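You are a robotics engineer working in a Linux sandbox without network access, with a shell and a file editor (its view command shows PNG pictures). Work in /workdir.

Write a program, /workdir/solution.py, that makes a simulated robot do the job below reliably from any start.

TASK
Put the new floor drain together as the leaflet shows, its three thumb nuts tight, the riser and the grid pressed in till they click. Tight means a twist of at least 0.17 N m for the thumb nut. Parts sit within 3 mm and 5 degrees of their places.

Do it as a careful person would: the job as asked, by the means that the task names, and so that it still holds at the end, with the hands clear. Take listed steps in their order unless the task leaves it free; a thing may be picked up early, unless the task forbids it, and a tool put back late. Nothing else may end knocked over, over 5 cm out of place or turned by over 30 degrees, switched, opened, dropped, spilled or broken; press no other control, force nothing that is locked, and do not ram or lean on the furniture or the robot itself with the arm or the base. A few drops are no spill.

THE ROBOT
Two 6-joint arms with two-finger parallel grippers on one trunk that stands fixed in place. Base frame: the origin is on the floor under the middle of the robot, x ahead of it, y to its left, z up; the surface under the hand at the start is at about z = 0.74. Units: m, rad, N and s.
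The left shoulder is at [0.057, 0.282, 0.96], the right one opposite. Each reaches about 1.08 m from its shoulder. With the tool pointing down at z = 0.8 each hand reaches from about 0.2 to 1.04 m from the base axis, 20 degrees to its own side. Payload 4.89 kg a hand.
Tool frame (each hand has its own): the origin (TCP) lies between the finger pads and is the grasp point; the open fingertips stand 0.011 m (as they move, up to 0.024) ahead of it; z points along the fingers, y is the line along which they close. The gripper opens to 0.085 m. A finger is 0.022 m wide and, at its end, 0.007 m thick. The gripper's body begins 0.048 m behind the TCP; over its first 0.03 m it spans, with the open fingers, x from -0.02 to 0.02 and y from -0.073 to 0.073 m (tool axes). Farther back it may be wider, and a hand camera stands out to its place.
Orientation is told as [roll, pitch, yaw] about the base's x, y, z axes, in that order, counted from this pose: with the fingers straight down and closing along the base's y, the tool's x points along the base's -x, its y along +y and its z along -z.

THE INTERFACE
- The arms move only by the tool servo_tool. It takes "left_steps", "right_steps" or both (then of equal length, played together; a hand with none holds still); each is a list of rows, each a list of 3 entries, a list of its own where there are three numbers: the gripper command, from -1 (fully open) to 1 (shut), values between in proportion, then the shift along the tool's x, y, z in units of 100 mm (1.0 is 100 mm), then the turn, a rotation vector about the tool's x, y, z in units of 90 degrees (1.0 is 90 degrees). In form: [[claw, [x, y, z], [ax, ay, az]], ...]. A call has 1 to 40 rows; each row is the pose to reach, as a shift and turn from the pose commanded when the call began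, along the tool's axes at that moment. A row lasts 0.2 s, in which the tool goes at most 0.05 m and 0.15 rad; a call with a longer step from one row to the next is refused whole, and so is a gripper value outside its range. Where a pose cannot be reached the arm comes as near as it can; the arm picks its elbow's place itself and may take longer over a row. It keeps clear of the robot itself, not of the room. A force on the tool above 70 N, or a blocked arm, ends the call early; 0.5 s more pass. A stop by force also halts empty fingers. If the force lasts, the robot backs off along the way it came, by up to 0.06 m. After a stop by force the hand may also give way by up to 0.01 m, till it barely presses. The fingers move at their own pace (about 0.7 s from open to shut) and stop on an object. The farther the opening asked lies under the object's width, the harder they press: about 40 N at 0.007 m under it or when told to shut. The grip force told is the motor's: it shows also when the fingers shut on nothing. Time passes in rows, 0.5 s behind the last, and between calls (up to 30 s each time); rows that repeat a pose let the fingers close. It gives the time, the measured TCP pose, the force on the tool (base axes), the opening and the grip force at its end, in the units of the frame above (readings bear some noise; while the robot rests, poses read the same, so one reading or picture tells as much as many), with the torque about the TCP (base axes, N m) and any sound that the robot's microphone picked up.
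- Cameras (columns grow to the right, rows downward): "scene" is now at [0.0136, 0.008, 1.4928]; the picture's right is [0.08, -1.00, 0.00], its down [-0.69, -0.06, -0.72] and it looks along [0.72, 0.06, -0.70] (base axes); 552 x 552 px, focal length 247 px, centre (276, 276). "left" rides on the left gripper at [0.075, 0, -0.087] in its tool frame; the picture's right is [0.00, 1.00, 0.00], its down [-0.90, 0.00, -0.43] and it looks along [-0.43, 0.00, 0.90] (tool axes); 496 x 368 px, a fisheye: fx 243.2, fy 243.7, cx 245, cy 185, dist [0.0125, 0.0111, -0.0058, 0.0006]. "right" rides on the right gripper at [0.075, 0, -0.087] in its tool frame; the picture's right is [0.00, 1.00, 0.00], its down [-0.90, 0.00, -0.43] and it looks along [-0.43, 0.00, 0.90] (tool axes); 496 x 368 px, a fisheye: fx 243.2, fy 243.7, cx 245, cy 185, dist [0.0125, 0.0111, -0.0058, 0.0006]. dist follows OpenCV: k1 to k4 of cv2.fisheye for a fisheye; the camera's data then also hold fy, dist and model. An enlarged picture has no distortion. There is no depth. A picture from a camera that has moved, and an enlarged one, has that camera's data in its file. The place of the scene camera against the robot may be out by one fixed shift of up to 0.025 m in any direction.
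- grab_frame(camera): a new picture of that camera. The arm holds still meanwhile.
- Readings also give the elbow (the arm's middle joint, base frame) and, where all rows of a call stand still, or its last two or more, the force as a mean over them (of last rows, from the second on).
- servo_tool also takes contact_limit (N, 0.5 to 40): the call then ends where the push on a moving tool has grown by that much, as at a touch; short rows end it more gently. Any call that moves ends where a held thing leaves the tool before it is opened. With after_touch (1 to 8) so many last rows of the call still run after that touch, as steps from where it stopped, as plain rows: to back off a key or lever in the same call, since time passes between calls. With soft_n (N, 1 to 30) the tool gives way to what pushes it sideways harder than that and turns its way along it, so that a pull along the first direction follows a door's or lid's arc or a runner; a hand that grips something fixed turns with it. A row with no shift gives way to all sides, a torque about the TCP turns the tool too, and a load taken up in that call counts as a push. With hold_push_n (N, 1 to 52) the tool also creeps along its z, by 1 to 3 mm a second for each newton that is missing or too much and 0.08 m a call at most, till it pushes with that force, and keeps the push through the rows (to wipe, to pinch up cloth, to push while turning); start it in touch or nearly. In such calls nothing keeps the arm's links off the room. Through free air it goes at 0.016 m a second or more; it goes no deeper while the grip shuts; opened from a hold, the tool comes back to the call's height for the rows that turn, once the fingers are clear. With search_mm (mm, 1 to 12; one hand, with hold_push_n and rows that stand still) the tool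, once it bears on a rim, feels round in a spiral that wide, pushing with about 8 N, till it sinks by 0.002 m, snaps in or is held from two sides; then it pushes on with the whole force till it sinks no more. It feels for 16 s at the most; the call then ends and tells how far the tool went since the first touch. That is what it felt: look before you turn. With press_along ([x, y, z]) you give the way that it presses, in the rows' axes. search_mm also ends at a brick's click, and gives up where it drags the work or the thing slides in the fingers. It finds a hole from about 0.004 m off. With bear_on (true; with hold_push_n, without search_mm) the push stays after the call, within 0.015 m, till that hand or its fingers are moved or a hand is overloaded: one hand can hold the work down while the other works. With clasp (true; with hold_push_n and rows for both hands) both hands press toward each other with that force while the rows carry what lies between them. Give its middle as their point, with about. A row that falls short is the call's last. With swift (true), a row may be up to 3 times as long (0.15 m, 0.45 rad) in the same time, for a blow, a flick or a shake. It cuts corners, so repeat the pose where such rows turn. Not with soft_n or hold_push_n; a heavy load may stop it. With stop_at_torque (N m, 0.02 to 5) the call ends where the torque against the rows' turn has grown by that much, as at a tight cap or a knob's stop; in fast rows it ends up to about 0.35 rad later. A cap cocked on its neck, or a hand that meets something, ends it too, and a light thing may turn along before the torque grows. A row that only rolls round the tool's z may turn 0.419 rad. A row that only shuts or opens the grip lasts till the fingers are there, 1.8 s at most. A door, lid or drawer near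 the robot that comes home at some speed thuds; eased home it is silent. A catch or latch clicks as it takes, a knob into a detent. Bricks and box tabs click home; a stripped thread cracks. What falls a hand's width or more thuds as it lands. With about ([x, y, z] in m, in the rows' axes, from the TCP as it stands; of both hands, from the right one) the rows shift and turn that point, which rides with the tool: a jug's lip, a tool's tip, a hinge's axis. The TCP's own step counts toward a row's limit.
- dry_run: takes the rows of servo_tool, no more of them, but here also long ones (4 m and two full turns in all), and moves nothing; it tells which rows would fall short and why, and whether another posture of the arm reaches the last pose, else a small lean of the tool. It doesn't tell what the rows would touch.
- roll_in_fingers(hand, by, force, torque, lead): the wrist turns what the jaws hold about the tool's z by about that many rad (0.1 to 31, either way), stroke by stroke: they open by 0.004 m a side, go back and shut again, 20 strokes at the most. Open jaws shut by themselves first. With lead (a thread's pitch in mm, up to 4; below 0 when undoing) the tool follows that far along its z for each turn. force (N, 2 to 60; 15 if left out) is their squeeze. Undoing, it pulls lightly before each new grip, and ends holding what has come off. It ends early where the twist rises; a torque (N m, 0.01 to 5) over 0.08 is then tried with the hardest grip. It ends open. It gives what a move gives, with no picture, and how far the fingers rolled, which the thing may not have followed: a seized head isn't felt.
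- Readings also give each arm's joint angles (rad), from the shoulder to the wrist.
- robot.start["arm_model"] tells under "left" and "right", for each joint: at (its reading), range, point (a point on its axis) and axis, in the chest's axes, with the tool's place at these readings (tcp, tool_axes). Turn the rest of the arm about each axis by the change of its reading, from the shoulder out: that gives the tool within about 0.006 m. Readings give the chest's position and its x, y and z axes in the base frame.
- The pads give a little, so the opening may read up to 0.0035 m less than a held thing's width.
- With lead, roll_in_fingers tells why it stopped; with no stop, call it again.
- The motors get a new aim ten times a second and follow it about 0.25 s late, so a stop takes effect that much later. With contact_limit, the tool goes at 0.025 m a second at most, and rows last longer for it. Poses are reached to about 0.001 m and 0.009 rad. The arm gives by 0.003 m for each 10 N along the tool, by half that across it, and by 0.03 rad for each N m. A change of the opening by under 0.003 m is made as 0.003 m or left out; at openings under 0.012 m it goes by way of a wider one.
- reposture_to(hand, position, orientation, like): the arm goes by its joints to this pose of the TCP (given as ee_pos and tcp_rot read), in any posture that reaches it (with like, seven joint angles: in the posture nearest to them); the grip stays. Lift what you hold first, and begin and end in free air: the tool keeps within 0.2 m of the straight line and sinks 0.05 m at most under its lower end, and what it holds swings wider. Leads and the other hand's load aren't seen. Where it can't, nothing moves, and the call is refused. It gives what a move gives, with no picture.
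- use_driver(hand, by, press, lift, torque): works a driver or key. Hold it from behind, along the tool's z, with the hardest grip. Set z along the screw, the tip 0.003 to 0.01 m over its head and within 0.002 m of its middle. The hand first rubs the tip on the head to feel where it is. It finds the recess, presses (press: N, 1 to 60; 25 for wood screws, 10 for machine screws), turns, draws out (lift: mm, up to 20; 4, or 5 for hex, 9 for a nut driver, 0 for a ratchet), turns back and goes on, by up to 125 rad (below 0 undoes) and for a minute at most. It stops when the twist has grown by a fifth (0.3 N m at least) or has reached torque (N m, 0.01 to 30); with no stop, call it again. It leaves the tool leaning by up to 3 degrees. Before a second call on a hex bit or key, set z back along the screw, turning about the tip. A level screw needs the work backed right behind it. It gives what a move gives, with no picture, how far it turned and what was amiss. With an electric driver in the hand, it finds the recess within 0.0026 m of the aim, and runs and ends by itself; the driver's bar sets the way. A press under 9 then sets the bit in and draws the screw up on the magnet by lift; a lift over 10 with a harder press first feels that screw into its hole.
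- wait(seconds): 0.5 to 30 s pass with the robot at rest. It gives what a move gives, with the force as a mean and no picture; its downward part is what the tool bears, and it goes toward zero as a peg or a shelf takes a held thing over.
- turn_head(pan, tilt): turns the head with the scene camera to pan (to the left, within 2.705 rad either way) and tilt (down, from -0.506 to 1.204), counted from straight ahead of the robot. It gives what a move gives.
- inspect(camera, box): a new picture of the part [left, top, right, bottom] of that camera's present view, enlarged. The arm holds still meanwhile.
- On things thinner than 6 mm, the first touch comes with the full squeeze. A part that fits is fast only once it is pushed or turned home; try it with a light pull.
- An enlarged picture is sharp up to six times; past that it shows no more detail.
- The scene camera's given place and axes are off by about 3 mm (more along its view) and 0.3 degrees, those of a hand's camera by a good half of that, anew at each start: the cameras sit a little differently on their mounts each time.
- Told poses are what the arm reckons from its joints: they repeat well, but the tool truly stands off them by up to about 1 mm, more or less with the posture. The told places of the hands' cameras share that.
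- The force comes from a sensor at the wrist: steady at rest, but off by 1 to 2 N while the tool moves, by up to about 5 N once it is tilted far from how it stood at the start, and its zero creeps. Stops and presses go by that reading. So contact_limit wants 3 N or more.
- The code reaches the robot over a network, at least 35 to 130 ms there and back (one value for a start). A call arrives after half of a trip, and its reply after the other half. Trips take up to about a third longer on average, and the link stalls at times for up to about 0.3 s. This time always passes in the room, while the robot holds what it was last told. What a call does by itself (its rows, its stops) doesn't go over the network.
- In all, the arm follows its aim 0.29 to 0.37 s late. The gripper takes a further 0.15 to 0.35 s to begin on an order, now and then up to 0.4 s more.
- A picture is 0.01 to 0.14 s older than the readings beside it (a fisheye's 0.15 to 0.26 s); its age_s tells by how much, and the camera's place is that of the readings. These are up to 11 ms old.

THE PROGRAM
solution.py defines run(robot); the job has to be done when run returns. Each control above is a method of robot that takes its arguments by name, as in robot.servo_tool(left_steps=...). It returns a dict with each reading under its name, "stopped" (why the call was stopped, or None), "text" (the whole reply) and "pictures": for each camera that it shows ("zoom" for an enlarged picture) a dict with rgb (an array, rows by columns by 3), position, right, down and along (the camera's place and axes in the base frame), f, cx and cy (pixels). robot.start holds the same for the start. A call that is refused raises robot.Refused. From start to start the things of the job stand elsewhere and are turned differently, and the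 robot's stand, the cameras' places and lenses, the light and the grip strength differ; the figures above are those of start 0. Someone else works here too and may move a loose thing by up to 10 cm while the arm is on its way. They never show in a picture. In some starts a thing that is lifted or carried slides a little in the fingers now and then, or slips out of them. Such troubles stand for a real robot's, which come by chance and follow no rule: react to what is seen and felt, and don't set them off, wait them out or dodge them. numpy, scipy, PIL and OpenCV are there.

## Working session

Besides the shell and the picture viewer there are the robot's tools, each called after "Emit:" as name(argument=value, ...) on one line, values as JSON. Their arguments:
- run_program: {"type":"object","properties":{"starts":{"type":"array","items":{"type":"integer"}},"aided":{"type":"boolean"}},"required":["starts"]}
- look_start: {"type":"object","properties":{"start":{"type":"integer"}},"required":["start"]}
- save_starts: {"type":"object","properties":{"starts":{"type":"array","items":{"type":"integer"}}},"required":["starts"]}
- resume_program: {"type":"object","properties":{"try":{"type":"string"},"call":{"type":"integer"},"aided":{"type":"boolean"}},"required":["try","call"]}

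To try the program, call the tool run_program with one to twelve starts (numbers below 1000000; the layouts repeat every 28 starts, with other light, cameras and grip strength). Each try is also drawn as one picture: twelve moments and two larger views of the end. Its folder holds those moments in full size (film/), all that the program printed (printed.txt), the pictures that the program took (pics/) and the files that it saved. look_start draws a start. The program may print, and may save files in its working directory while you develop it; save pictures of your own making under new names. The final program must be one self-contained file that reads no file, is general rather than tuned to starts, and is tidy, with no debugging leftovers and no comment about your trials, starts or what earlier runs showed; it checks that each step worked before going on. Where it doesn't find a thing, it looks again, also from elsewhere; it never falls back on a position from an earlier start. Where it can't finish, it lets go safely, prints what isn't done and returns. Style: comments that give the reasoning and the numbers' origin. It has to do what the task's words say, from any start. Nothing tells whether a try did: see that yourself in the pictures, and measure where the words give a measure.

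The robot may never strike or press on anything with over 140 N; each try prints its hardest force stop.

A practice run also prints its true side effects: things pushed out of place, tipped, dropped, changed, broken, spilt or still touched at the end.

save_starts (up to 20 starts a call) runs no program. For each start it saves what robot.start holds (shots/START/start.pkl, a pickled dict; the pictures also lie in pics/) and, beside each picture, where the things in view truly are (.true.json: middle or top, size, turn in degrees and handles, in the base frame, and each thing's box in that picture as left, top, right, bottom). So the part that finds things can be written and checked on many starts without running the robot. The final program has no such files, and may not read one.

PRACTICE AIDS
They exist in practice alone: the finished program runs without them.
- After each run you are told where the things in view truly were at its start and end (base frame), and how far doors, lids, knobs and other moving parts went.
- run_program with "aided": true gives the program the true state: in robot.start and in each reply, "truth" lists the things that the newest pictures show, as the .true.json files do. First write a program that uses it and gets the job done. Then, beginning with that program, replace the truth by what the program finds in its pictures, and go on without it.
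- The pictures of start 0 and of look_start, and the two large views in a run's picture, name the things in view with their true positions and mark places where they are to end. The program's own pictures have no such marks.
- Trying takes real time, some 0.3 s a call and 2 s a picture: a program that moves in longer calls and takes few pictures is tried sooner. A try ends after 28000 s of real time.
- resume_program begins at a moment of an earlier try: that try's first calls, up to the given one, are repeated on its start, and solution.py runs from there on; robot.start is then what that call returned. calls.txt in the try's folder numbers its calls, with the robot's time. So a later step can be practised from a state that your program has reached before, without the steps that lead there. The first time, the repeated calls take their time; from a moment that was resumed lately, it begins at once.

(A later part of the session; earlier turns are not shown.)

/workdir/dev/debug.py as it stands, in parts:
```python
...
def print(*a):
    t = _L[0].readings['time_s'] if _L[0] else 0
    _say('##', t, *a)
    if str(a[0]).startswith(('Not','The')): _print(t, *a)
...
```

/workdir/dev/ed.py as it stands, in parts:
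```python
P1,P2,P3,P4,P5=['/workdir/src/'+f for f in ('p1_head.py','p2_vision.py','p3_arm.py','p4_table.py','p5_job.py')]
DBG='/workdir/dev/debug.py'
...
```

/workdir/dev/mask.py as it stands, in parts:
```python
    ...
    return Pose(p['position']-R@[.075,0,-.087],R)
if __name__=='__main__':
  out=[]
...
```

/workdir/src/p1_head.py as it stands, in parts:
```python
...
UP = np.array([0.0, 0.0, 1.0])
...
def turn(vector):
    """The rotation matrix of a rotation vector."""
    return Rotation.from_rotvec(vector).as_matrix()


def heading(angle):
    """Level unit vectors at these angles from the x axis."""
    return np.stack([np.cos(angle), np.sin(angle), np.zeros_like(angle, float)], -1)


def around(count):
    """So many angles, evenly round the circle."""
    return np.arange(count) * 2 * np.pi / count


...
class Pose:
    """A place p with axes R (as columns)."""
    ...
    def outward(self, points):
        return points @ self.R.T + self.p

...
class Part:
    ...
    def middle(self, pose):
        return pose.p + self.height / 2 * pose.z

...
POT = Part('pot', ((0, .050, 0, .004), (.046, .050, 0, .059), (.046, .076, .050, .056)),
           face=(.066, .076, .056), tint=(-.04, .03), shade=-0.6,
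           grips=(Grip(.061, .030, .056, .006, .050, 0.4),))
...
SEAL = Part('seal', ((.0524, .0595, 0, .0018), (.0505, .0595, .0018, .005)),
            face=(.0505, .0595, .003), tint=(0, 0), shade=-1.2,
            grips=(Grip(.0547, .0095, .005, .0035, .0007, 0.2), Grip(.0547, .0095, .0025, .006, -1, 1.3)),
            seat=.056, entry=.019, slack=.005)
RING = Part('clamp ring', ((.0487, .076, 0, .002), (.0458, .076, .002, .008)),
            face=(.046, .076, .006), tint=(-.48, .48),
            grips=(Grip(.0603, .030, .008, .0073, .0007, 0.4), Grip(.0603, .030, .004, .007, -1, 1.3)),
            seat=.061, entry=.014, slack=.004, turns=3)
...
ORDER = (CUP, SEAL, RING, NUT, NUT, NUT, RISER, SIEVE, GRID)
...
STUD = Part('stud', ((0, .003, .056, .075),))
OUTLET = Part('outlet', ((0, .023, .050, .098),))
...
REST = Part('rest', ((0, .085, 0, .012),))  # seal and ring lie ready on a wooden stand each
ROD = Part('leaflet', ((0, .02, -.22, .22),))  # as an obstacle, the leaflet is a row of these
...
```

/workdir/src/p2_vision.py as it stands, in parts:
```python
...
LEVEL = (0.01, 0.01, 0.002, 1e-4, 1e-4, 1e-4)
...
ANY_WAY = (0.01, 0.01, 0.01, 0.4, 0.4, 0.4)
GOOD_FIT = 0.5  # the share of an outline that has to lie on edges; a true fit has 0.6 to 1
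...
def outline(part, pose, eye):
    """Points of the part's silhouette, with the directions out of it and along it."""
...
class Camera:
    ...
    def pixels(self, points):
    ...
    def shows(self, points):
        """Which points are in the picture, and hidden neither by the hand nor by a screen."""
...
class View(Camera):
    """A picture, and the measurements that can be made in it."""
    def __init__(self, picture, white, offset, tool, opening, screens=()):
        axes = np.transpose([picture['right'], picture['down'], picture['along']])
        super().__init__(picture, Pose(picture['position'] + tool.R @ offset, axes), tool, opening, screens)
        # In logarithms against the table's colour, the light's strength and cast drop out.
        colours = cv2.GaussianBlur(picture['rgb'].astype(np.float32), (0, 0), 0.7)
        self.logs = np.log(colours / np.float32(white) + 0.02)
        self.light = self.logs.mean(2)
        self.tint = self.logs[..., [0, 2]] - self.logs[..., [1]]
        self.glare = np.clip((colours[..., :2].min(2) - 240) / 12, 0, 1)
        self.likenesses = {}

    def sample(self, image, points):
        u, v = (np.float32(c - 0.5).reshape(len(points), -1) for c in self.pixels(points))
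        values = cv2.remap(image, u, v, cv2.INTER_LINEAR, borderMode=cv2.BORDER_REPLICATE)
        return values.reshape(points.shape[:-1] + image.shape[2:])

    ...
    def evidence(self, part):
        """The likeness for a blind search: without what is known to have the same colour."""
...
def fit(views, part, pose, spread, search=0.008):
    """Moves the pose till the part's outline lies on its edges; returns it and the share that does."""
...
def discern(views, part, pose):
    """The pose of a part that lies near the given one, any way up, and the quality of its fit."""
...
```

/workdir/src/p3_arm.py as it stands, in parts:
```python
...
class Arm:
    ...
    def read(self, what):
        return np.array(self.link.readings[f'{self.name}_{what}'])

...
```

```bash
cd /workdir; python - <<'E'
import cv2,numpy as np
fs=['runs/023_start0/loc_151.jpg','runs/023_start0/loc_055.jpg','runs/023_start5/loc_055.jpg']
cv2.imwrite('/tmp/m.jpg',np.vstack([cv2.imread(f) for f in fs]))
E
for s in 3 9 4 6; do echo == $s; X=">>" W=130 ./sm 023_start$s | head -42; done
```

```text
== 3

55.1 offsets [array([0.2, -0.1, -2.4]), array([1. , -0.2, -1.7])] 6.39999999999866 plan right 0 slant 0.00 lean 0.00 twist -0.11
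74.4 REHEARSED DROP cup near 0.076
78.3 LA: the cup slipped out of the fingers.
114.4 discern 54 cup q=0.48 mid=[0.8796, -0.1291, 0.7722] tilt=24.6 err [6.6 -0.1 1.2] tilt 25 cpu=2.6
114.4 LA: the cup is not where it was last seen.
148.9 discern 71 cup q=0.84 mid=[0.8723, -0.1286, 0.7716] tilt=25.7 err [-0.7 0.4 0.6] tilt 25 cpu=0.2 plan right 1 slant 0.23 lean 0.50 twist 1.11
155.9 LA: the fingers met something on their way to the cup.
188.7 discern 93 cup q=0.91 mid=[0.8712, -0.129, 0.7699] tilt=20.9 err [0.2 -0. -0.1] tilt 20 cpu=0.2 plan right 0 slant 0.49 lean 0.20 twist -1.05 plan right 0 slant 0.00 lean 0.00 twist 0.10
234.8 gap -0.1
253.1 discern 131 cup q=0.75 mid=[0.8026, -0.0477, 0.7662] tilt=3.0 err [0.6 0.3 0.2] tilt 0 cpu=3.1 plan right 0 slant 0.00 lean 0.00 twist -0.03
270.6 REHEARSED DROP seal near 0.013
274.4 LA: the seal slipped out of the fingers.
307.9 discern 163 seal q=0.40 mid=[0.8122, -0.0651, 0.7806] tilt=20.2 err [3.2 -1.1 -20.4] tilt 2 cpu=2.0
307.9 LA: the seal is not where it was last seen.
321.0 search 172 seal ([0.812, -0.064, 0.795], 'err [2.8 -0.4 -6. ] tilt 2')
341.7 discern 180 seal q=0.54 mid=[0.8095, -0.0635, 0.795] tilt=174.1 err [0.5 0.5 -6. ] tilt 2 cpu=2.0
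341.7 LA: there is no way to take hold of the seal.
375.0 discern 197 seal q=0.54 mid=[0.8095, -0.0635, 0.7945] tilt=173.8 err [0.5 0.5 -6.5] tilt 2 cpu=2.0
375.0 LA: there is no way to take hold of the seal.
408.5 discern 214 seal q=0.54 mid=[0.8095, -0.0636, 0.7948] tilt=173.8 err [0.5 0.4 -6.2] tilt 2 cpu=1.8
408.5 LA: there is no way to take hold of the seal.
440.8 discern 231 seal q=0.52 mid=[0.8096, -0.0635, 0.7949] tilt=174.0 err [0.6 0.5 -6.1] tilt 2 cpu=1.9
440.8 LA: there is no way to take hold of the seal.
473.9 discern 248 seal q=0.54 mid=[0.8094, -0.0635, 0.7945] tilt=173.9 err [0.4 0.5 -6.5] tilt 2 cpu=2.0
473.9 LA: there is no way to take hold of the seal.
479.1 Not done: fit the seal, fit the ring, start a nut, start a thumb nut, start a thumb nut, tighten a thumb nut, tighten a thum
== 9

52.7 offsets [array([-1. , 0.5, -0.7]), array([1.4, -1.4, -2.7])] -85.40000000000103 plan left 1 slant 0.12 lean 0.12 twist -0.04 plan left 0 slant 0.00 lean 0.00 twist -0.09
87.7 REHEARSED DROP cup near 0.069
92.0 LA: the cup slipped out of the fingers.
123.8 discern 66 cup q=0.89 mid=[0.9091, 0.1609, 0.7675] tilt=91.4 err [0.1 -1.1 -0.5] tilt 90 cpu=2.6 plan left 0 slant 0.60 lean 1.00 twist -2.20
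166.1 discern 86 cup q=0.89 mid=[0.8811, 0.1395, 0.7614] tilt=0.2 err [-0.9 -1.5 -0.6] tilt 0 cpu=0.2 plan left 0 slant 0.00 lean 0.00 twist -0.09
185.6 gap 0.4
201.8 discern 109 cup q=0.63 mid=[0.7628, 0.0363, 0.7664] tilt=4.0 err [-0.2 -0.7 0.4] tilt 0 cpu=3.1 plan right 0 slant 0.00 lean 0.00 twist 0.03
227.3 REHEARSED DROP seal near 0.012
230.7 LA: the seal slipped out of the fingers.
261.6 discern 145 seal q=0.53 mid=[0.7818, 0.0241, 0.7893] tilt=35.6 err [6.8 -4.9 -19.7] tilt 10 cpu=1.9 plan right 0 slant 0.62 lean 0.00 twist 0.26
270.7 LA: the seal is not where it was.
302.4 discern 167 seal q=0.48 mid=[0.7813, 0.0241, 0.7892] tilt=33.6 err [6.3 -4.9 -19.8] tilt 10 cpu=2.1
302.4 LA: the seal is not where it was last seen.
317.3 search 176 seal ([0.783, 0.032, 0.777], 'err [7.6 3.3 -31.8] tilt 10')
337.3 discern 184 seal q=0.42 mid=[0.7809, 0.0233, 0.7893] tilt=34.1 err [5.9 -5.7 -19.7] tilt 10 cpu=2.0
337.3 LA: the seal is not where it was last seen.
349.8 search 193 seal ([0.78, 0.036, 0.796], 'err [4.8 6.5 -13. ] tilt 10')
369.6 discern 201 seal q=0.44 mid=[0.7821, 0.0239, 0.7887] tilt=36.2 err [7.1 -5.1 -20.3] tilt 10 cpu=2.0
369.6 LA: the seal is not where it was last seen.
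383.9 search 210 seal ([0.78, 0.035, 0.798], 'err [4.7 6.4 -11. ] tilt 10')
403.9 discern 218 seal q=0.41 mid=[0.7792, 0.0244, 0.7928] tilt=29.9 err [4.2 -4.6 -16.2] tilt 10 cpu=2.0
403.9 LA: the seal is not where it was last seen.
418.8 search 227 seal ([0.783, 0.031, 0.782], 'err [7.9 1.6 -27. ] tilt 10')
438.7 discern 235 seal q=0.43 mid=[0.7797, 0.0249, 0.7921] tilt=30.1 err [4.7 -4.1 -16.9] tilt 10 cpu=2.0
438.7 LA: the seal is not where it was last seen.
444.4 Not done: fit the seal, fit the ring, start a nut, start a thumb nut, start a thumb nut, tighten a thumb nut, tighten a thum
== 4

53.2 offsets [array([0.1, -0.1, -0.6]), array([-0.6, 0.6, -3.2])] -3.6839048411945905e-12 plan right 0 slant 0.00 lean 0.00 twist 0.21
74.1 REHEARSED DROP cup near 0.090
78.3 LA: the cup slipped out of the fingers.
112.4 discern 56 cup q=0.67 mid=[0.8412, -0.108, 0.7672] tilt=165.1 err [-2.8 3. 5.2] tilt 0 cpu=2.6
112.4 LA: there is no way to take hold of the cup.
147.8 discern 73 cup q=0.72 mid=[0.8438, -0.111, 0.763] tilt=179.5 err [-0.2 -0. 1. ] tilt 0 cpu=2.8 plan right 1 slant 1.08 lean 2.05 twist -1.36
196.2 discern 93 cup q=0.96 mid=[0.8959, -0.1669, 0.7671] tilt=91.5 err [-0.1 0.1 -0.9] tilt 91 cpu=3.1 plan right 0 slant 0.61 lean 1.00 twist 0.84
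235.3 discern 112 cup q=0.89 mid=[0.8794, -0.1598, 0.7613] tilt=0.2 err [-0.6 0.2 -0.7] tilt 0 cpu=0.2 plan right 0 slant 0.00 lean 0.00 twist 0.11
256.6 gap 0.0
274.5 discern 135 cup q=0.76 mid=[0.7515, -0.0517, 0.7666] tilt=2.4 err [0.5 0.3 0.6] tilt 0 cpu=3.1 plan right 0 slant 0.00 lean 0.00 twist -0.17
295.3 REHEARSED DROP seal near 0.044
299.3 LA: the seal slipped out of the fingers.
332.7 discern 169 seal q=0.89 mid=[0.7717, -0.1126, 0.7869] tilt=52.1 err [-0.3 0.4 -0.1] tilt 52 cpu=1.9 plan right 0 slant 0.91 lean 0.00 twist 1.11
344.9 LA: the fingers missed the seal.
380.6 discern 193 seal q=0.87 mid=[0.7744, -0.116, 0.7844] tilt=47.8 err [-0.6 1. -0.6] tilt 48 cpu=0.2 plan right 0 slant 0.83 lean 0.00 twist 1.11
390.7 LA: the fingers missed the seal.
425.1 discern 217 seal q=0.92 mid=[0.7746, -0.1152, 0.7845] tilt=48.2 err [-0.4 0.8 -0.5] tilt 48 cpu=0.2 plan right 0 slant 0.84 lean 0.00 twist -0.16
435.2 LA: the fingers missed the seal.
469.1 discern 241 seal q=0.88 mid=[0.7748, -0.1153, 0.7848] tilt=48.2 err [-0.2 0.7 -0.2] tilt 48 cpu=0.2 plan right 0 slant 0.84 lean 0.00 twist -0.16
478.6 LA: the fingers missed the seal.
514.2 discern 265 seal q=0.89 mid=[0.7747, -0.1154, 0.7851] tilt=48.2 err [-0.3 0.6 0.1] tilt 48 cpu=0.2 plan right 0 slant 0.84 lean 0.00 twist -0.16
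523.8 LA: the fingers missed the seal.
557.0 discern 289 seal q=0.88 mid=[0.7747, -0.1153, 0.7849] tilt=48.1 err [-0.3 0.7 -0.1] tilt 48 cpu=0.2 plan right 0 slant 0.84 lean 0.00 twist -0.16
567.0 LA: the fingers missed the seal.
573.3 Not done: fit the seal, fit the ring, start a nut, start a thumb nut, start a thumb nut, tighten a thumb nut, tighten a thum
== 6

51.8 offsets [array([0.2, 0.6, -0.3]), array([0.1, -0.1, -3.5])] 175.79999999999333 plan left 0 slant 0.00 lean 0.00 twist 0.05
73.8 REHEARSED DROP cup near 0.075
77.4 LA: the cup slipped out of the fingers.
111.0 discern 57 cup q=0.97 mid=[0.9612, 0.1359, 0.7692] tilt=18.5 err [0.2 -0.1 -0.8] tilt 161 cpu=3.1 plan left 0 slant 0.18 lean 0.40 twist -0.81
150.9 discern 79 cup q=0.89 mid=[0.7001, 0.2195, 0.7614] tilt=0.2 err [0.1 -0.5 -0.6] tilt 180 cpu=0.2 plan left 0 slant 0.00 lean 0.00 twist 0.10
171.8 gap -0.5
187.8 discern 103 cup q=0.72 mid=[0.8057, 0.0878, 0.7664] tilt=2.5 err [0.7 -1.2 0.4] tilt 180 cpu=3.1 plan right 0 slant 0.00 lean 0.00 twist -0.13
210.4 REHEARSED DROP seal near 0.031
214.0 LA: the seal slipped out of the fingers.
245.5 discern 138 seal q=0.85 mid=[0.8316, 0.0698, 0.7998] tilt=3.4 err [-0.4 -0.2 -0.2] tilt 3 cpu=2.3 plan left 0 slant 0.06 lean 0.00 twist 1.32
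266.3 gap 1.3
282.4 discern 159 seal q=0.77 mid=[0.8043, 0.0879, 0.7981] tilt=0.0 err [0.3 -1.1 0.1] tilt 0 cpu=1.9 plan left 0 slant 0.00 lean 0.00 twist -0.01
302.6 REHEARSED DROP ring near 0.079
306.7 LA: the ring slipped out of the fingers.
338.5 discern 193 ring q=0.88 mid=[0.8915, 0.1138, 0.7837] tilt=33.2 err [-0.5 -1.2 -0.3] tilt 33 cpu=1.8 plan left 1 slant 0.10 lean 0.50 twist 0.29
373.3 discern 215 ring q=1.00 mid=[0.6789, 0.22, 0.7438] tilt=0.5 err [-0.1 0. -0.2] tilt 0 cpu=0.2 plan left 0 slant 0.01 lean 0.00 twist 0.27
394.0 gap -0.8
409.6 discern 240 ring q=0.88 mid=[0.8064, 0.0885, 0.8045] tilt=0.3 err [-0.6 -0.5 -0.5] tilt 0 cpu=0.2 plan left 0 slant 0.00 lean 0.00 twist 2.62
428.3 REHEARSED DROP nut near 0.073
432.1 LA: the nut slipped out of the fingers.
465.0 discern 275 nut q=0.81 mid=[0.7377, 0.2151, 0.7529] tilt=153.2 err [-0.3 -0.9 4.9] tilt 0 cpu=2.0 plan left 0 slant 1.07 lean 1.60 twist 1.65
505.6 discern 296 nut q=0.62 mid=[0.7459, 0.2251, 0.751] tilt=87.0 err [-0.1 -0.9 -1. ] tilt 90 cpu=2.2 plan right 0 slant 0.72 lean 0.80 twist 2.42
518.3 LA: the nut is not where it was.
552.3 discern 322 nut q=0.70 mid=[0.7459, 0.2249, 0.7503] tilt=87.3 err [-0.1 -1.1 -1.7] tilt 90 cpu=2.0 plan right 0 slant 0.73 lean 0.80 twist 2.40
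563.8 LA: the nut is not where it was.
598.5 discern 348 nut q=0.71 mid=[0.7458, 0.2253, 0.751] tilt=87.5 err [-0.2 -0.7 -1. ] tilt 90 cpu=2.4 plan right 0 slant 0.73 lean 0.80 twist 2.39
645.4 discern 371 nut q=0.86 mid=[0.7591, 0.2391, 0.7481] tilt=4.9 err [0.1 -0.9 0.1] tilt 0 cpu=0.1 plan left 0 slant 0.09 lean 0.00 twist 2.71
661.1 slide [0.5 -0.4 -0. ] 0.72
665.2 gap 5.4
670.9 pull 3.3 plan left 0 slant 0.00 lean 0.00 twist 0.12 plan left 0 slant 0.00 lean 0.00 twist 2.60
714.3 REHEARSED DROP nut low
718.0 LA: the nut slipped out of the fingers.
750.2 discern 433 nut q=0.61 mid=[0.6095, 0.1436, 0.7527] tilt=72.9 err [0.5 -1.4 4.7] tilt 0 cpu=2.3 plan left 0 slant 0.58 lean 0.70 twist 2.30
791.0 discern 454 nut q=0.83 mid=[0.6294, 0.1403, 0.7497] tilt=62.4 err [-0.6 -0.7 -1.3] tilt 57 cpu=2.5 plan right 0 slant 1.09 lean 0.00 twist 1.69
804.4 LA: the right hand falls short of its goal. plan right 0 slant 1.09 lean 0.00 twist 1.69
833.0 LA: the right hand falls short of its goal. plan right 0 slant 1.09 lean 0.00 twist 1.69
860.0 LA: the right hand falls short of its goal. plan right 0 slant 1.09 lean 0.00 twist 1.69
887.7 LA: the right hand falls short of its goal. plan right 0 slant 1.09 lean 0.00 twist 1.69
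914.3 LA: the right hand falls short of its goal. plan right 0 slant 1.09 lean 0.00 twist 1.69
941.5 LA: the right hand falls short of its goal.
948.6 Not done: start a nut, start a thumb nut, tighten a thumb nut, tighten a thumb nut, tighten a thumb nut, fit the riser, pres
```

View /tmp/m.jpg

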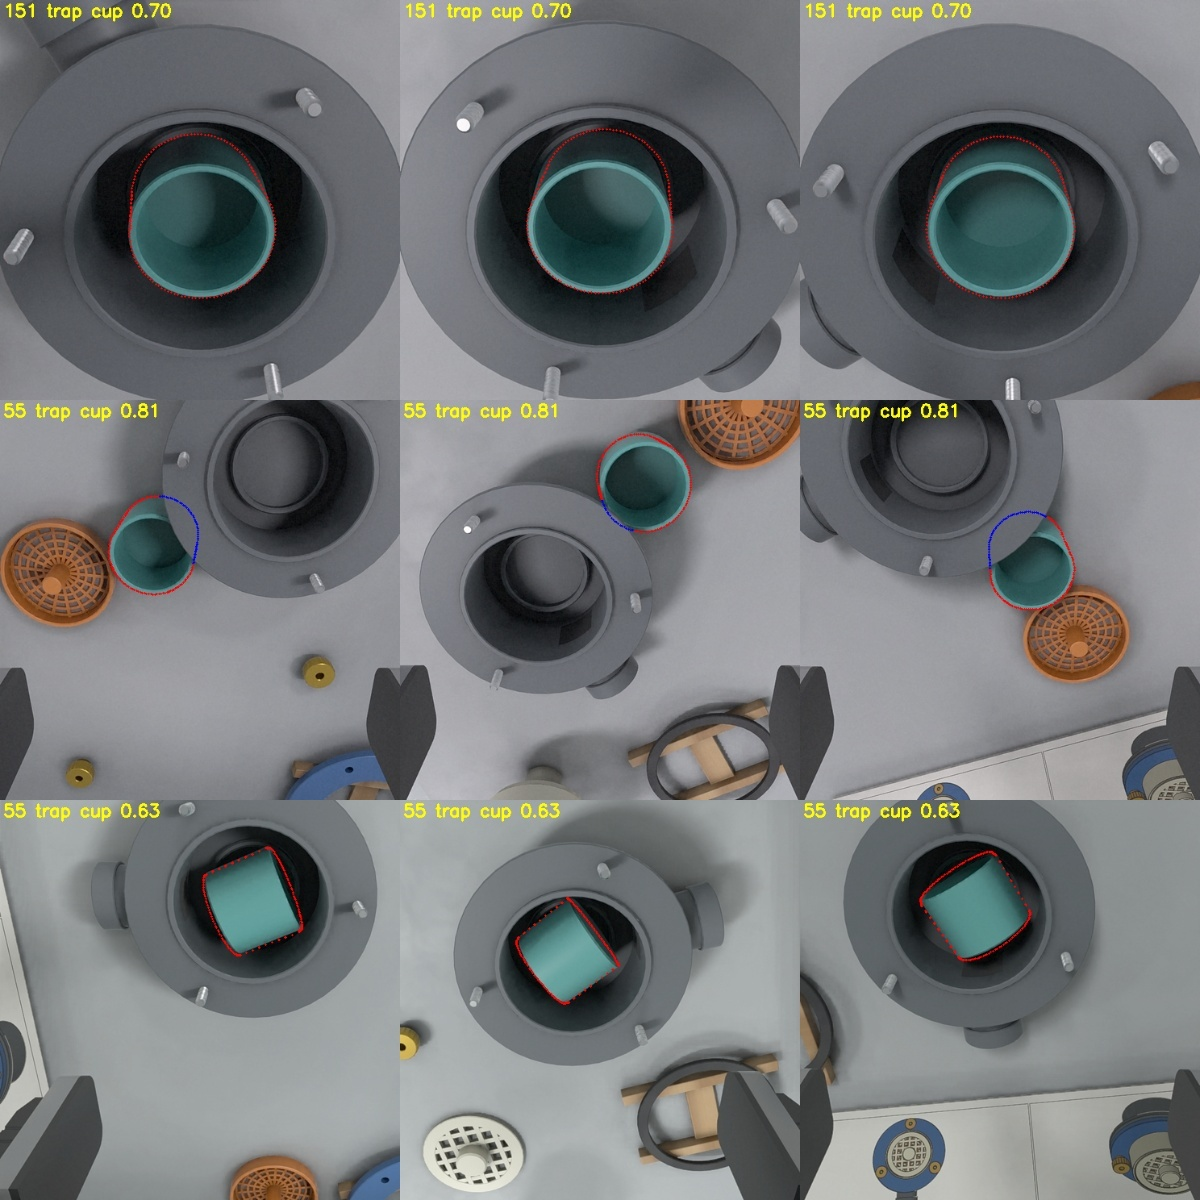

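```bash
cd /workdir; python - <<'E'
import cv2,numpy as np
fs=['runs/023_start3/loc_180.jpg','runs/023_start9/loc_145.jpg','runs/023_start6/loc_275.jpg','runs/023_start6/loc_433.jpg']
cv2.imwrite('/tmp/m.jpg',np.vstack([cv2.imread(f) for f in fs]))
E
grep -n "fingers missed" runs/023_start4/log.txt | head -2; grep -n "falls short" runs/023_start6/log.txt | head -1; grep -B4 -m2 "fingers missed" runs/023_start4/log.txt | cut -c1-220;  grep -B5 -m1 "falls short" runs/023_start6/log.txt | cut -c1-220
```

```text
249:## 344.9 Looking afresh: the fingers missed the seal.
282:## 390.7 Looking afresh: the fingers missed the seal.
638:## 804.4 Looking afresh: the right hand falls short of its goal.
   fit seal q=0.94 p=[0.7708, -0.1121, 0.7853] moved(tool)=[ 1.1 -0.1 -0.8] tilt=52.1 err [-0.6 -0.9 -0.2] tilt 52 yaw -56.0
172 t=341.5 r grasp<pick<bring p=[0.828, -0.1647, 0.7916] r=[0.77, -0.56, 0.83] F=[2.1, 0.3, 2.0] Mz=0.23 w=0.026 g=0.0   
173 t=343.5 r grasp<pick<bring p=[0.8195, -0.1427, 0.7724] r=[0.76, -0.56, 0.84] F=[0.9, 0.3, 1.7] Mz=0.09 w=0.026 g=0.1 {'contact_limit': 5}  
174 t=344.9 r set_fingers<grasp<pick p=[0.8196, -0.1428, 0.7725] r=[0.76, -0.56, 0.84] F=[1.1, -0.1, 1.2] Mz=0.09 w=0.0 g=31.8  STOP stopped in row 1 (right hand): the held thing left the tool; the commanded pose is now 
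## 344.9 Looking afresh: the fingers missed the seal.
--
   fit seal q=0.94 p=[0.7737, -0.1155, 0.7832] moved(tool)=[ 0.7 -0.  -1.1] tilt=47.8 err [-0.6 -0.2 -0.1] tilt 48 yaw -62.0
196 t=387.4 r grasp<pick<bring p=[0.831, -0.1671, 0.7934] r=[0.69, -0.51, 0.88] F=[1.9, 0.4, 0.9] Mz=0.2 w=0.0256 g=0.1   
197 t=389.3 r grasp<pick<bring p=[0.824, -0.1469, 0.7741] r=[0.69, -0.51, 0.89] F=[2.0, -0.1, 1.3] Mz=0.18 w=0.0256 g=0.1 {'contact_limit': 5}  
198 t=390.7 r set_fingers<grasp<pick p=[0.824, -0.147, 0.7741] r=[0.69, -0.51, 0.89] F=[1.9, 0.0, 1.4] Mz=0.19 w=0.0 g=32.5   
## 390.7 Looking afresh: the fingers missed the seal.
455 t=796.0 l travel<park<engage p=[0.5513, 0.4213, 0.9982] r=[-0.01, 0.0, -0.0] F=[-0.3, -0.5, -0.9] Mz=0.01 w=0.0853 g=0.0   
456 t=801.0 r travel<pick<bring p=[0.5817, 0.0323, 0.8946] r=[-0.57, 0.66, 1.81] F=[-1.4, 0.0, 0.4] Mz=0.07 w=0.0853 g=0.1   
457 t=802.7 r travel<pick<bring p=[0.5887, 0.1322, 0.8713] r=[-0.27, 1.01, 2.31] F=[-1.2, -0.1, 1.1] Mz=0.05 w=0.0853 g=0.1   
458 t=803.5 r travel<pick<bring p=[0.5889, 0.1331, 0.8714] r=[-0.27, 1.01, 2.31] F=[-1.4, -0.1, 1.4] Mz=0.07 w=0.0853 g=0.1   
459 t=804.4 r travel<pick<bring p=[0.5889, 0.133, 0.8714] r=[-0.27, 1.01, 2.31] F=[-1.6, 0.1, 1.4] Mz=0.05 w=0.0853 g=0.2   
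## 804.4 Looking afresh: the right hand falls short of its goal.
```

View /tmp/m.jpg

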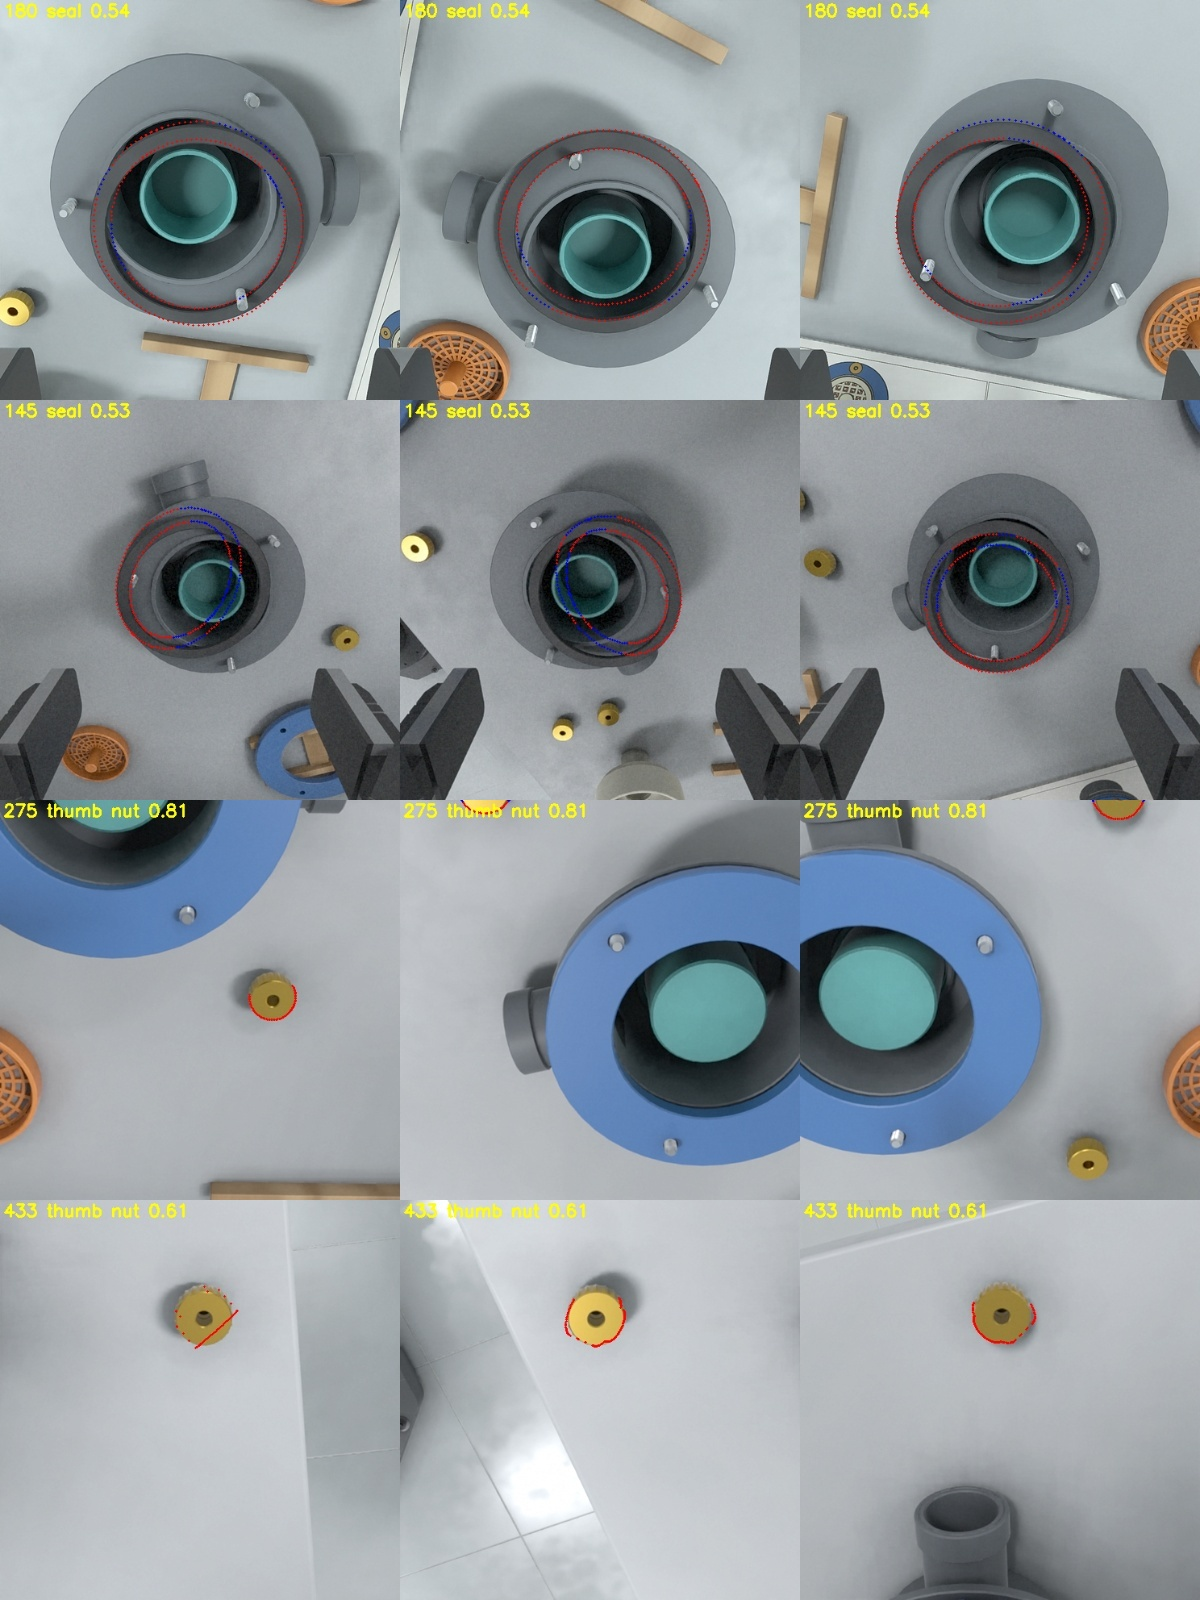

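```bash
cd /workdir; cp -r src src_bak1; cat > dev/loc.py <<'E'
# offline check of discern on saved views:  python dev/loc.py [-v] glob...
import sys, glob, pickle, time, os
os.environ['OMP_NUM_THREADS']='1'; os.environ['OPENBLAS_NUM_THREADS']='1'
exec(''.join(open(f).read() for f in sorted(glob.glob('/workdir/src/p[1-9]*.py'))))
cv2.setNumThreads(1)
np.set_printoptions(precision=1, suppress=True, linewidth=200)
PARTS={p.name:p for p in (POT,STUD,OUTLET,REST,ROD,*ORDER)}
def load(f):
    d=pickle.load(open(f,'rb')); views=[]
    for v in d['views']:
        lens={**v['lens'],'rgb':cv2.imdecode(v['lens']['rgb'],1)}
        tool=Pose(*v['tool']); off=(v['eye']-lens['position'])@tool.R
        views.append(View(lens,v['white'],off,tool,v['opening'],[(PARTS[n],Pose(p,R)) for n,p,R in v['screens']]))
    return d,views,PARTS[d['part']]
def truth(d,part,pose):
    ts=[t for t in d['truth'] if t['name'].split()[-1]==part.name.split()[-1]]
    return min(ts,key=lambda t:np.linalg.norm(t['centre']-part.middle(pose))) if ts else None
def draw(view, part, pose, text):
    im = np.clip(255 * (view.lens['rgb'] / 255.) ** 0.7, 0, 255).astype(np.uint8)
    P = outline(part, pose, view.eye)[0]
    if len(P):
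        for u, v, s in zip(*view.pixels(P), view.shows(P)):
            if abs(u) < 2000 and abs(v) < 2000: cv2.circle(im, (int(u), int(v)), 1, (255, 0, 0) if s else (0, 0, 255), -1)
    cv2.putText(im, text, (4, 20), 0, 0.7, (255, 255, 0), 2)
    return im[..., ::-1]
def one(f):
    d,views,part=load(f); t0=time.process_time()
    pose,q=discern(views,part,Pose(*d['pose']))
    t=truth(d,part,pose); name=f.replace('/workdir/','').replace('runs/','').replace('start','').replace('/loc_',':')[:-4]
    cv2.imwrite('/tmp/loc/'+name.replace(':','_')+'.jpg',np.hstack([cv2.resize(draw(v,part,pose,f'{name} {q:.2f}'),(400,400)) for v in views]))
    if t is None: return False, f'{name} {part.name} q={q:.2f} no truth'
    e=(part.middle(pose)-t['centre'])*1e3; dt=np.degrees(pose.tilt)-t['tilt']
    if part in (SEAL,RING): dt=np.degrees(pose.tilt)-min(t['tilt'],180-t['tilt'])
    ok=np.linalg.norm(e)<2.8 and abs(dt)<6 and q>GOOD_FIT
    return ok, f"{name} {part.name.split()[-1]} q={q:.2f} e={e} tilt {np.degrees(pose.tilt):.0f}/{t['tilt']} z={t['centre'][2]} {time.process_time()-t0:.0f}s"
if __name__=='__main__':
    from multiprocessing import Pool
    os.makedirs('/tmp/loc',exist_ok=True)
    a=[x for x in sys.argv[1:] if x!='-v']; only=os.environ.get('P')
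    fs=sorted(f for g in a for f in glob.glob(f'/workdir/runs/{g}/loc_*.pkl'))
    if only: fs=[f for f in fs if pickle.load(open(f,'rb'))['part'].split()[-1] in only]
    res=Pool(os.cpu_count()).map(one,fs,1)
    for ok,s in res:
        if not ok or '-v' in sys.argv: print('ok ' if ok else 'BAD',s)
    print(sum(ok for ok,_ in res),'of',len(res))
E
nproc; time python dev/loc.py '022*' '023*' | tail -40
```

```text
2
BAD 023_0:055 cup q=0.81 e=[-2.2 -1.2  1.8] tilt 176/0 z=0.762 3s
BAD 023_0:072 cup q=0.69 e=[-1.3 -0.8  0.7] tilt 179/0 z=0.762 3s
BAD 023_0:089 cup q=0.75 e=[-1.4 -0.8  1.8] tilt 179/0 z=0.762 0s
BAD 023_3:054 cup q=0.48 e=[ 6.6 -0.1  1.2] tilt 25/25 z=0.771 3s
BAD 023_3:163 seal q=0.40 e=[  3.2  -1.1 -20.4] tilt 20/2 z=0.801 2s
BAD 023_3:180 seal q=0.54 e=[ 0.5  0.5 -6. ] tilt 174/2 z=0.801 2s
BAD 023_3:197 seal q=0.54 e=[ 0.5  0.5 -6.5] tilt 174/2 z=0.801 2s
BAD 023_3:214 seal q=0.54 e=[ 0.5  0.4 -6.2] tilt 174/2 z=0.801 2s
BAD 023_3:231 seal q=0.52 e=[ 0.6  0.5 -6.1] tilt 174/2 z=0.801 2s
BAD 023_3:248 seal q=0.54 e=[ 0.4  0.5 -6.5] tilt 174/2 z=0.801 2s
BAD 023_4:056 cup q=0.67 e=[-2.8  3.   5.2] tilt 165/0 z=0.762 3s
BAD 023_4:073 cup q=0.72 e=[-0.2 -0.   1. ] tilt 179/0 z=0.762 3s
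BAD 023_5:055 cup q=0.63 e=[-0.7  2.1  3.8] tilt 94/90 z=0.772 3s
BAD 023_5:106 cup q=0.72 e=[-0.   1.6  2.4] tilt 88/90 z=0.772 3s
BAD 023_5:140 cup q=0.66 e=[-0.1  1.7  2.4] tilt 88/90 z=0.772 3s
BAD 023_6:057 cup q=0.97 e=[ 0.2 -0.1 -0.8] tilt 18/161 z=0.77 3s
BAD 023_6:079 cup q=0.89 e=[ 0.1 -0.5 -0.6] tilt 0/180 z=0.762 0s
BAD 023_6:103 cup q=0.72 e=[ 0.7 -1.2  0.4] tilt 2/180 z=0.766 3s
BAD 023_6:275 nut q=0.81 e=[-0.3 -0.9  4.9] tilt 153/0 z=0.748 2s
BAD 023_6:433 nut q=0.61 e=[ 0.5 -1.4  4.7] tilt 73/0 z=0.748 2s
BAD 023_9:145 seal q=0.53 e=[  6.8  -4.9 -19.7] tilt 36/10 z=0.809 2s
BAD 023_9:167 seal q=0.48 e=[  6.3  -4.9 -19.8] tilt 34/10 z=0.809 2s
BAD 023_9:184 seal q=0.42 e=[  5.9  -5.7 -19.7] tilt 34/10 z=0.809 2s
BAD 023_9:201 seal q=0.44 e=[  7.1  -5.1 -20.3] tilt 36/10 z=0.809 2s
BAD 023_9:218 seal q=0.41 e=[  4.2  -4.6 -16.2] tilt 30/10 z=0.809 2s
BAD 023_9:235 seal q=0.43 e=[  4.7  -4.1 -16.9] tilt 30/10 z=0.809 2s
49 of 75
real	1m12.300s
user	2m20.155s
sys	0m1.159s
```

```bash
cd /workdir; cat > /tmp/t1.py <<'E'
exec(open('/workdir/dev/loc.py').read().split("if __name__")[0])
ims=[]
for f in ['023_start3/loc_180','023_start9/loc_145','023_start6/loc_138']:
    d,views,part=load(f'/workdir/runs/{f}.pkl'); t=truth(d,part,Pose(*d['pose']))
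    res=[]
    for a in around(8):
        R=turn(np.radians(t['tilt'])*heading(a)); p=Pose(np.array(t['centre'])-part.height/2*R[:,2],R)
        res.append(fit(views,part,p,ANY_WAY,0.005))
    p,q=max(res,key=lambda r:r[1]); print(f,q,(part.middle(p)-t['centre'])*1e3,np.degrees(p.tilt),[round(r[1],2) for r in res])
    v=views[0]
    print(' seal light',[np.round(np.percentile(v.sample(v.light,p.outward(0.055*heading(around(60))+0.005*UP)),[10,50,90]),2).tolist() for v in views])
    ims.append(np.hstack([cv2.resize(np.uint8(np.clip(x,0,1)*255),(400,400)) for x in (v.evidence(part), np.exp(-((v.light+1.2)/0.2)**2), (v.light+2.5)/2.5)]))
cv2.imwrite('/tmp/m.jpg',np.vstack(ims))
E
python /tmp/t1.py
```

```text
023_start3/loc_180 0.8367268723269121 [ 0.2  0.7 -0.3] 2.4911887043009626 [np.float64(0.84), np.float64(0.84), np.float64(0.84), np.float64(0.84), np.float64(0.84), np.float64(0.84), np.float64(0.84), np.float64(0.84)]
 seal light [[-0.96, -0.85, -0.75], [-0.93, -0.85, -0.72], [-1.05, -0.97, -0.87]]
023_start9/loc_145 0.7746230672427291 [-1.1 -1.4  0.1] 9.60983770540706 [np.float64(0.52), np.float64(0.51), np.float64(0.77), np.float64(0.77), np.float64(0.77), np.float64(0.77), np.float64(0.76), np.float64(0.76)]
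 seal light [[-0.98, -0.83, -0.72], [-0.82, -0.76, -0.7], [-0.97, -0.86, -0.77]]
023_start6/loc_138 0.851820257502458 [-0.4 -0.2 -0.2] 3.425962434227717 [np.float64(0.85), np.float64(0.85), np.float64(0.85), np.float64(0.85), np.float64(0.85), np.float64(0.85), np.float64(0.85), np.float64(0.85)]
 seal light [[-0.9, -0.81, -0.73], [-0.8, -0.72, -0.64], [-0.97, -0.91, -0.84]]
```

View /tmp/m.jpg

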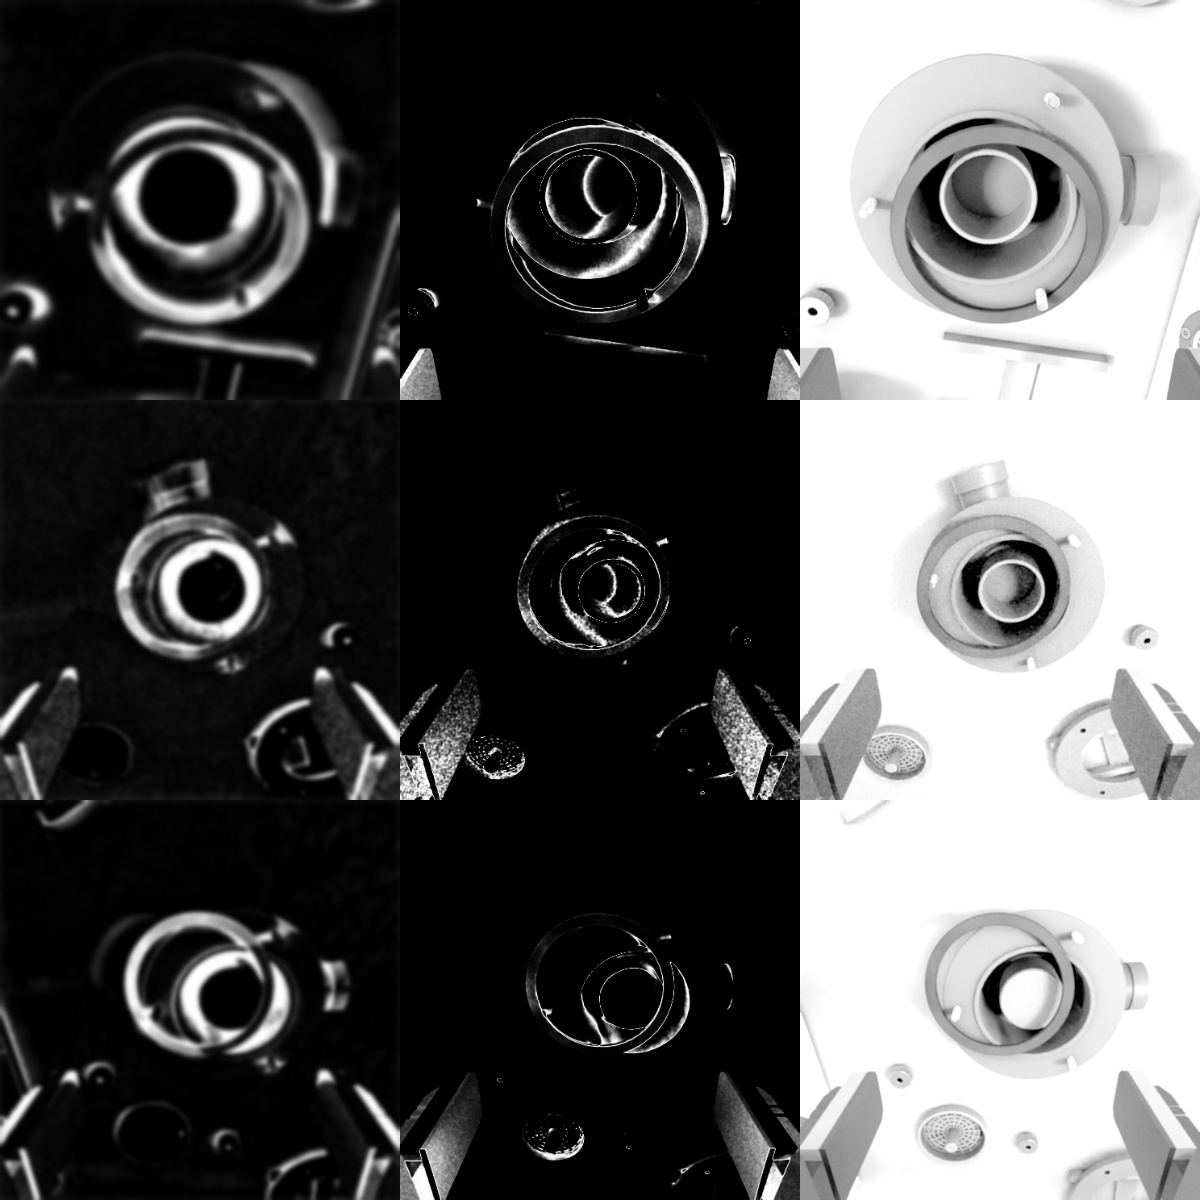

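```bash
cd /workdir; cat > /tmp/t1.py <<'E'
exec(open('/workdir/dev/loc.py').read().split("if __name__")[0])
for f in sorted(glob.glob('/workdir/runs/02[23]*/loc_*.pkl')):
    d=pickle.load(open(f,'rb'))
    if d['part']!='trap cup': continue
    d,views,part=load(f); t=truth(d,part,Pose(*d['pose']))
    if 30<t['tilt']<150: continue
    tl=min(t['tilt'],180-t['tilt']); res=[]
    for a in around(6 if tl else 1):
        R=turn(np.radians(tl)*heading(a)); p=Pose(np.array(t['centre'])-part.height/2*R[:,2],R)
        res.append(fit(views,part,p,ANY_WAY if tl else LEVEL,0.005))
    p,q=max(res,key=lambda r:r[1])
    pts=p.outward(np.array([r*heading(around(24)) for r in (0.006,0.012,0.018,0.022)]).reshape(-1,3)+0.044*UP)
    o=[]
    for v in views:
        l=v.sample(v.light,pts)[v.shows(pts)]
        rim=p.outward(0.0268*heading(around(24))+0.044*UP)
        o.append((round(float(np.std(l)),2),round(float(np.mean(l)),2),round(float(np.median(v.sample(v.light,rim)-v.sample(v.light,pts[-24:]))),2)))
    print(f[14:-4],t['tilt'],t['centre'][2],round(q,2),o)
E
python /tmp/t1.py | awk 'NR%2==1 || /180|161/'
```

```text
022_start0/loc_047 0 0.766 0.49 [(0.5, -1.25, 0.98), (0.52, -1.64, 1.18), (0.29, -1.08, 0.76)]
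022_start1/loc_077 0 0.762 0.88 [(0.48, -1.11, 0.85), (0.47, -1.48, 1.25), (0.3, -0.93, 0.82)]
023_start0/loc_055 0 0.762 0.84 [(0.43, -1.32, 0.78), (0.39, -1.43, 0.88), (0.28, -1.09, 0.74)]
023_start0/loc_089 0 0.762 0.78 [(0.42, -1.33, 0.92), (0.36, -1.59, 0.81), (0.33, -1.22, 0.79)]
023_start0/loc_151 0 0.766 0.51 [(0.53, -1.44, 0.96), (0.51, -1.48, 1.1), (0.29, -0.98, 0.75)]
023_start0/loc_186 0 0.766 0.43 [(0.5, -1.32, 1.02), (0.51, -1.53, 1.25), (0.33, -1.1, 0.83)]
023_start3/loc_054 25 0.771 0.88 [(0.37, -1.42, 0.94), (0.44, -1.5, 0.5), (0.43, -1.24, 0.69)]
023_start3/loc_093 20 0.77 0.9 [(0.33, -1.28, 1.0), (0.46, -1.46, 0.71), (0.33, -1.09, 0.65)]
023_start4/loc_056 0 0.762 0.8 [(0.37, -1.21, 1.05), (0.43, -1.38, 0.69), (0.29, -0.99, 0.77)]
023_start4/loc_112 0 0.762 0.89 [(0.37, -1.26, 1.14), (0.42, -1.32, 0.83), (0.25, -0.89, 0.77)]
023_start6/loc_057 161 0.77 0.98 [(0.03, -0.11, 0.01), (0.01, 0.05, 0.01), (0.01, 0.0, 0.02)]
023_start6/loc_079 180 0.762 0.9 [(0.04, 0.08, -0.01), (0.02, 0.11, -0.05), (0.01, 0.02, -0.0)]
023_start6/loc_103 180 0.766 0.59 [(0.04, -0.04, -0.18), (0.03, 0.08, -0.17), (0.01, -0.0, -0.18)]
023_start9/loc_109 0 0.766 0.46 [(0.5, -1.24, 0.94), (0.55, -1.62, 1.26), (0.31, -0.91, 0.8)]
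```

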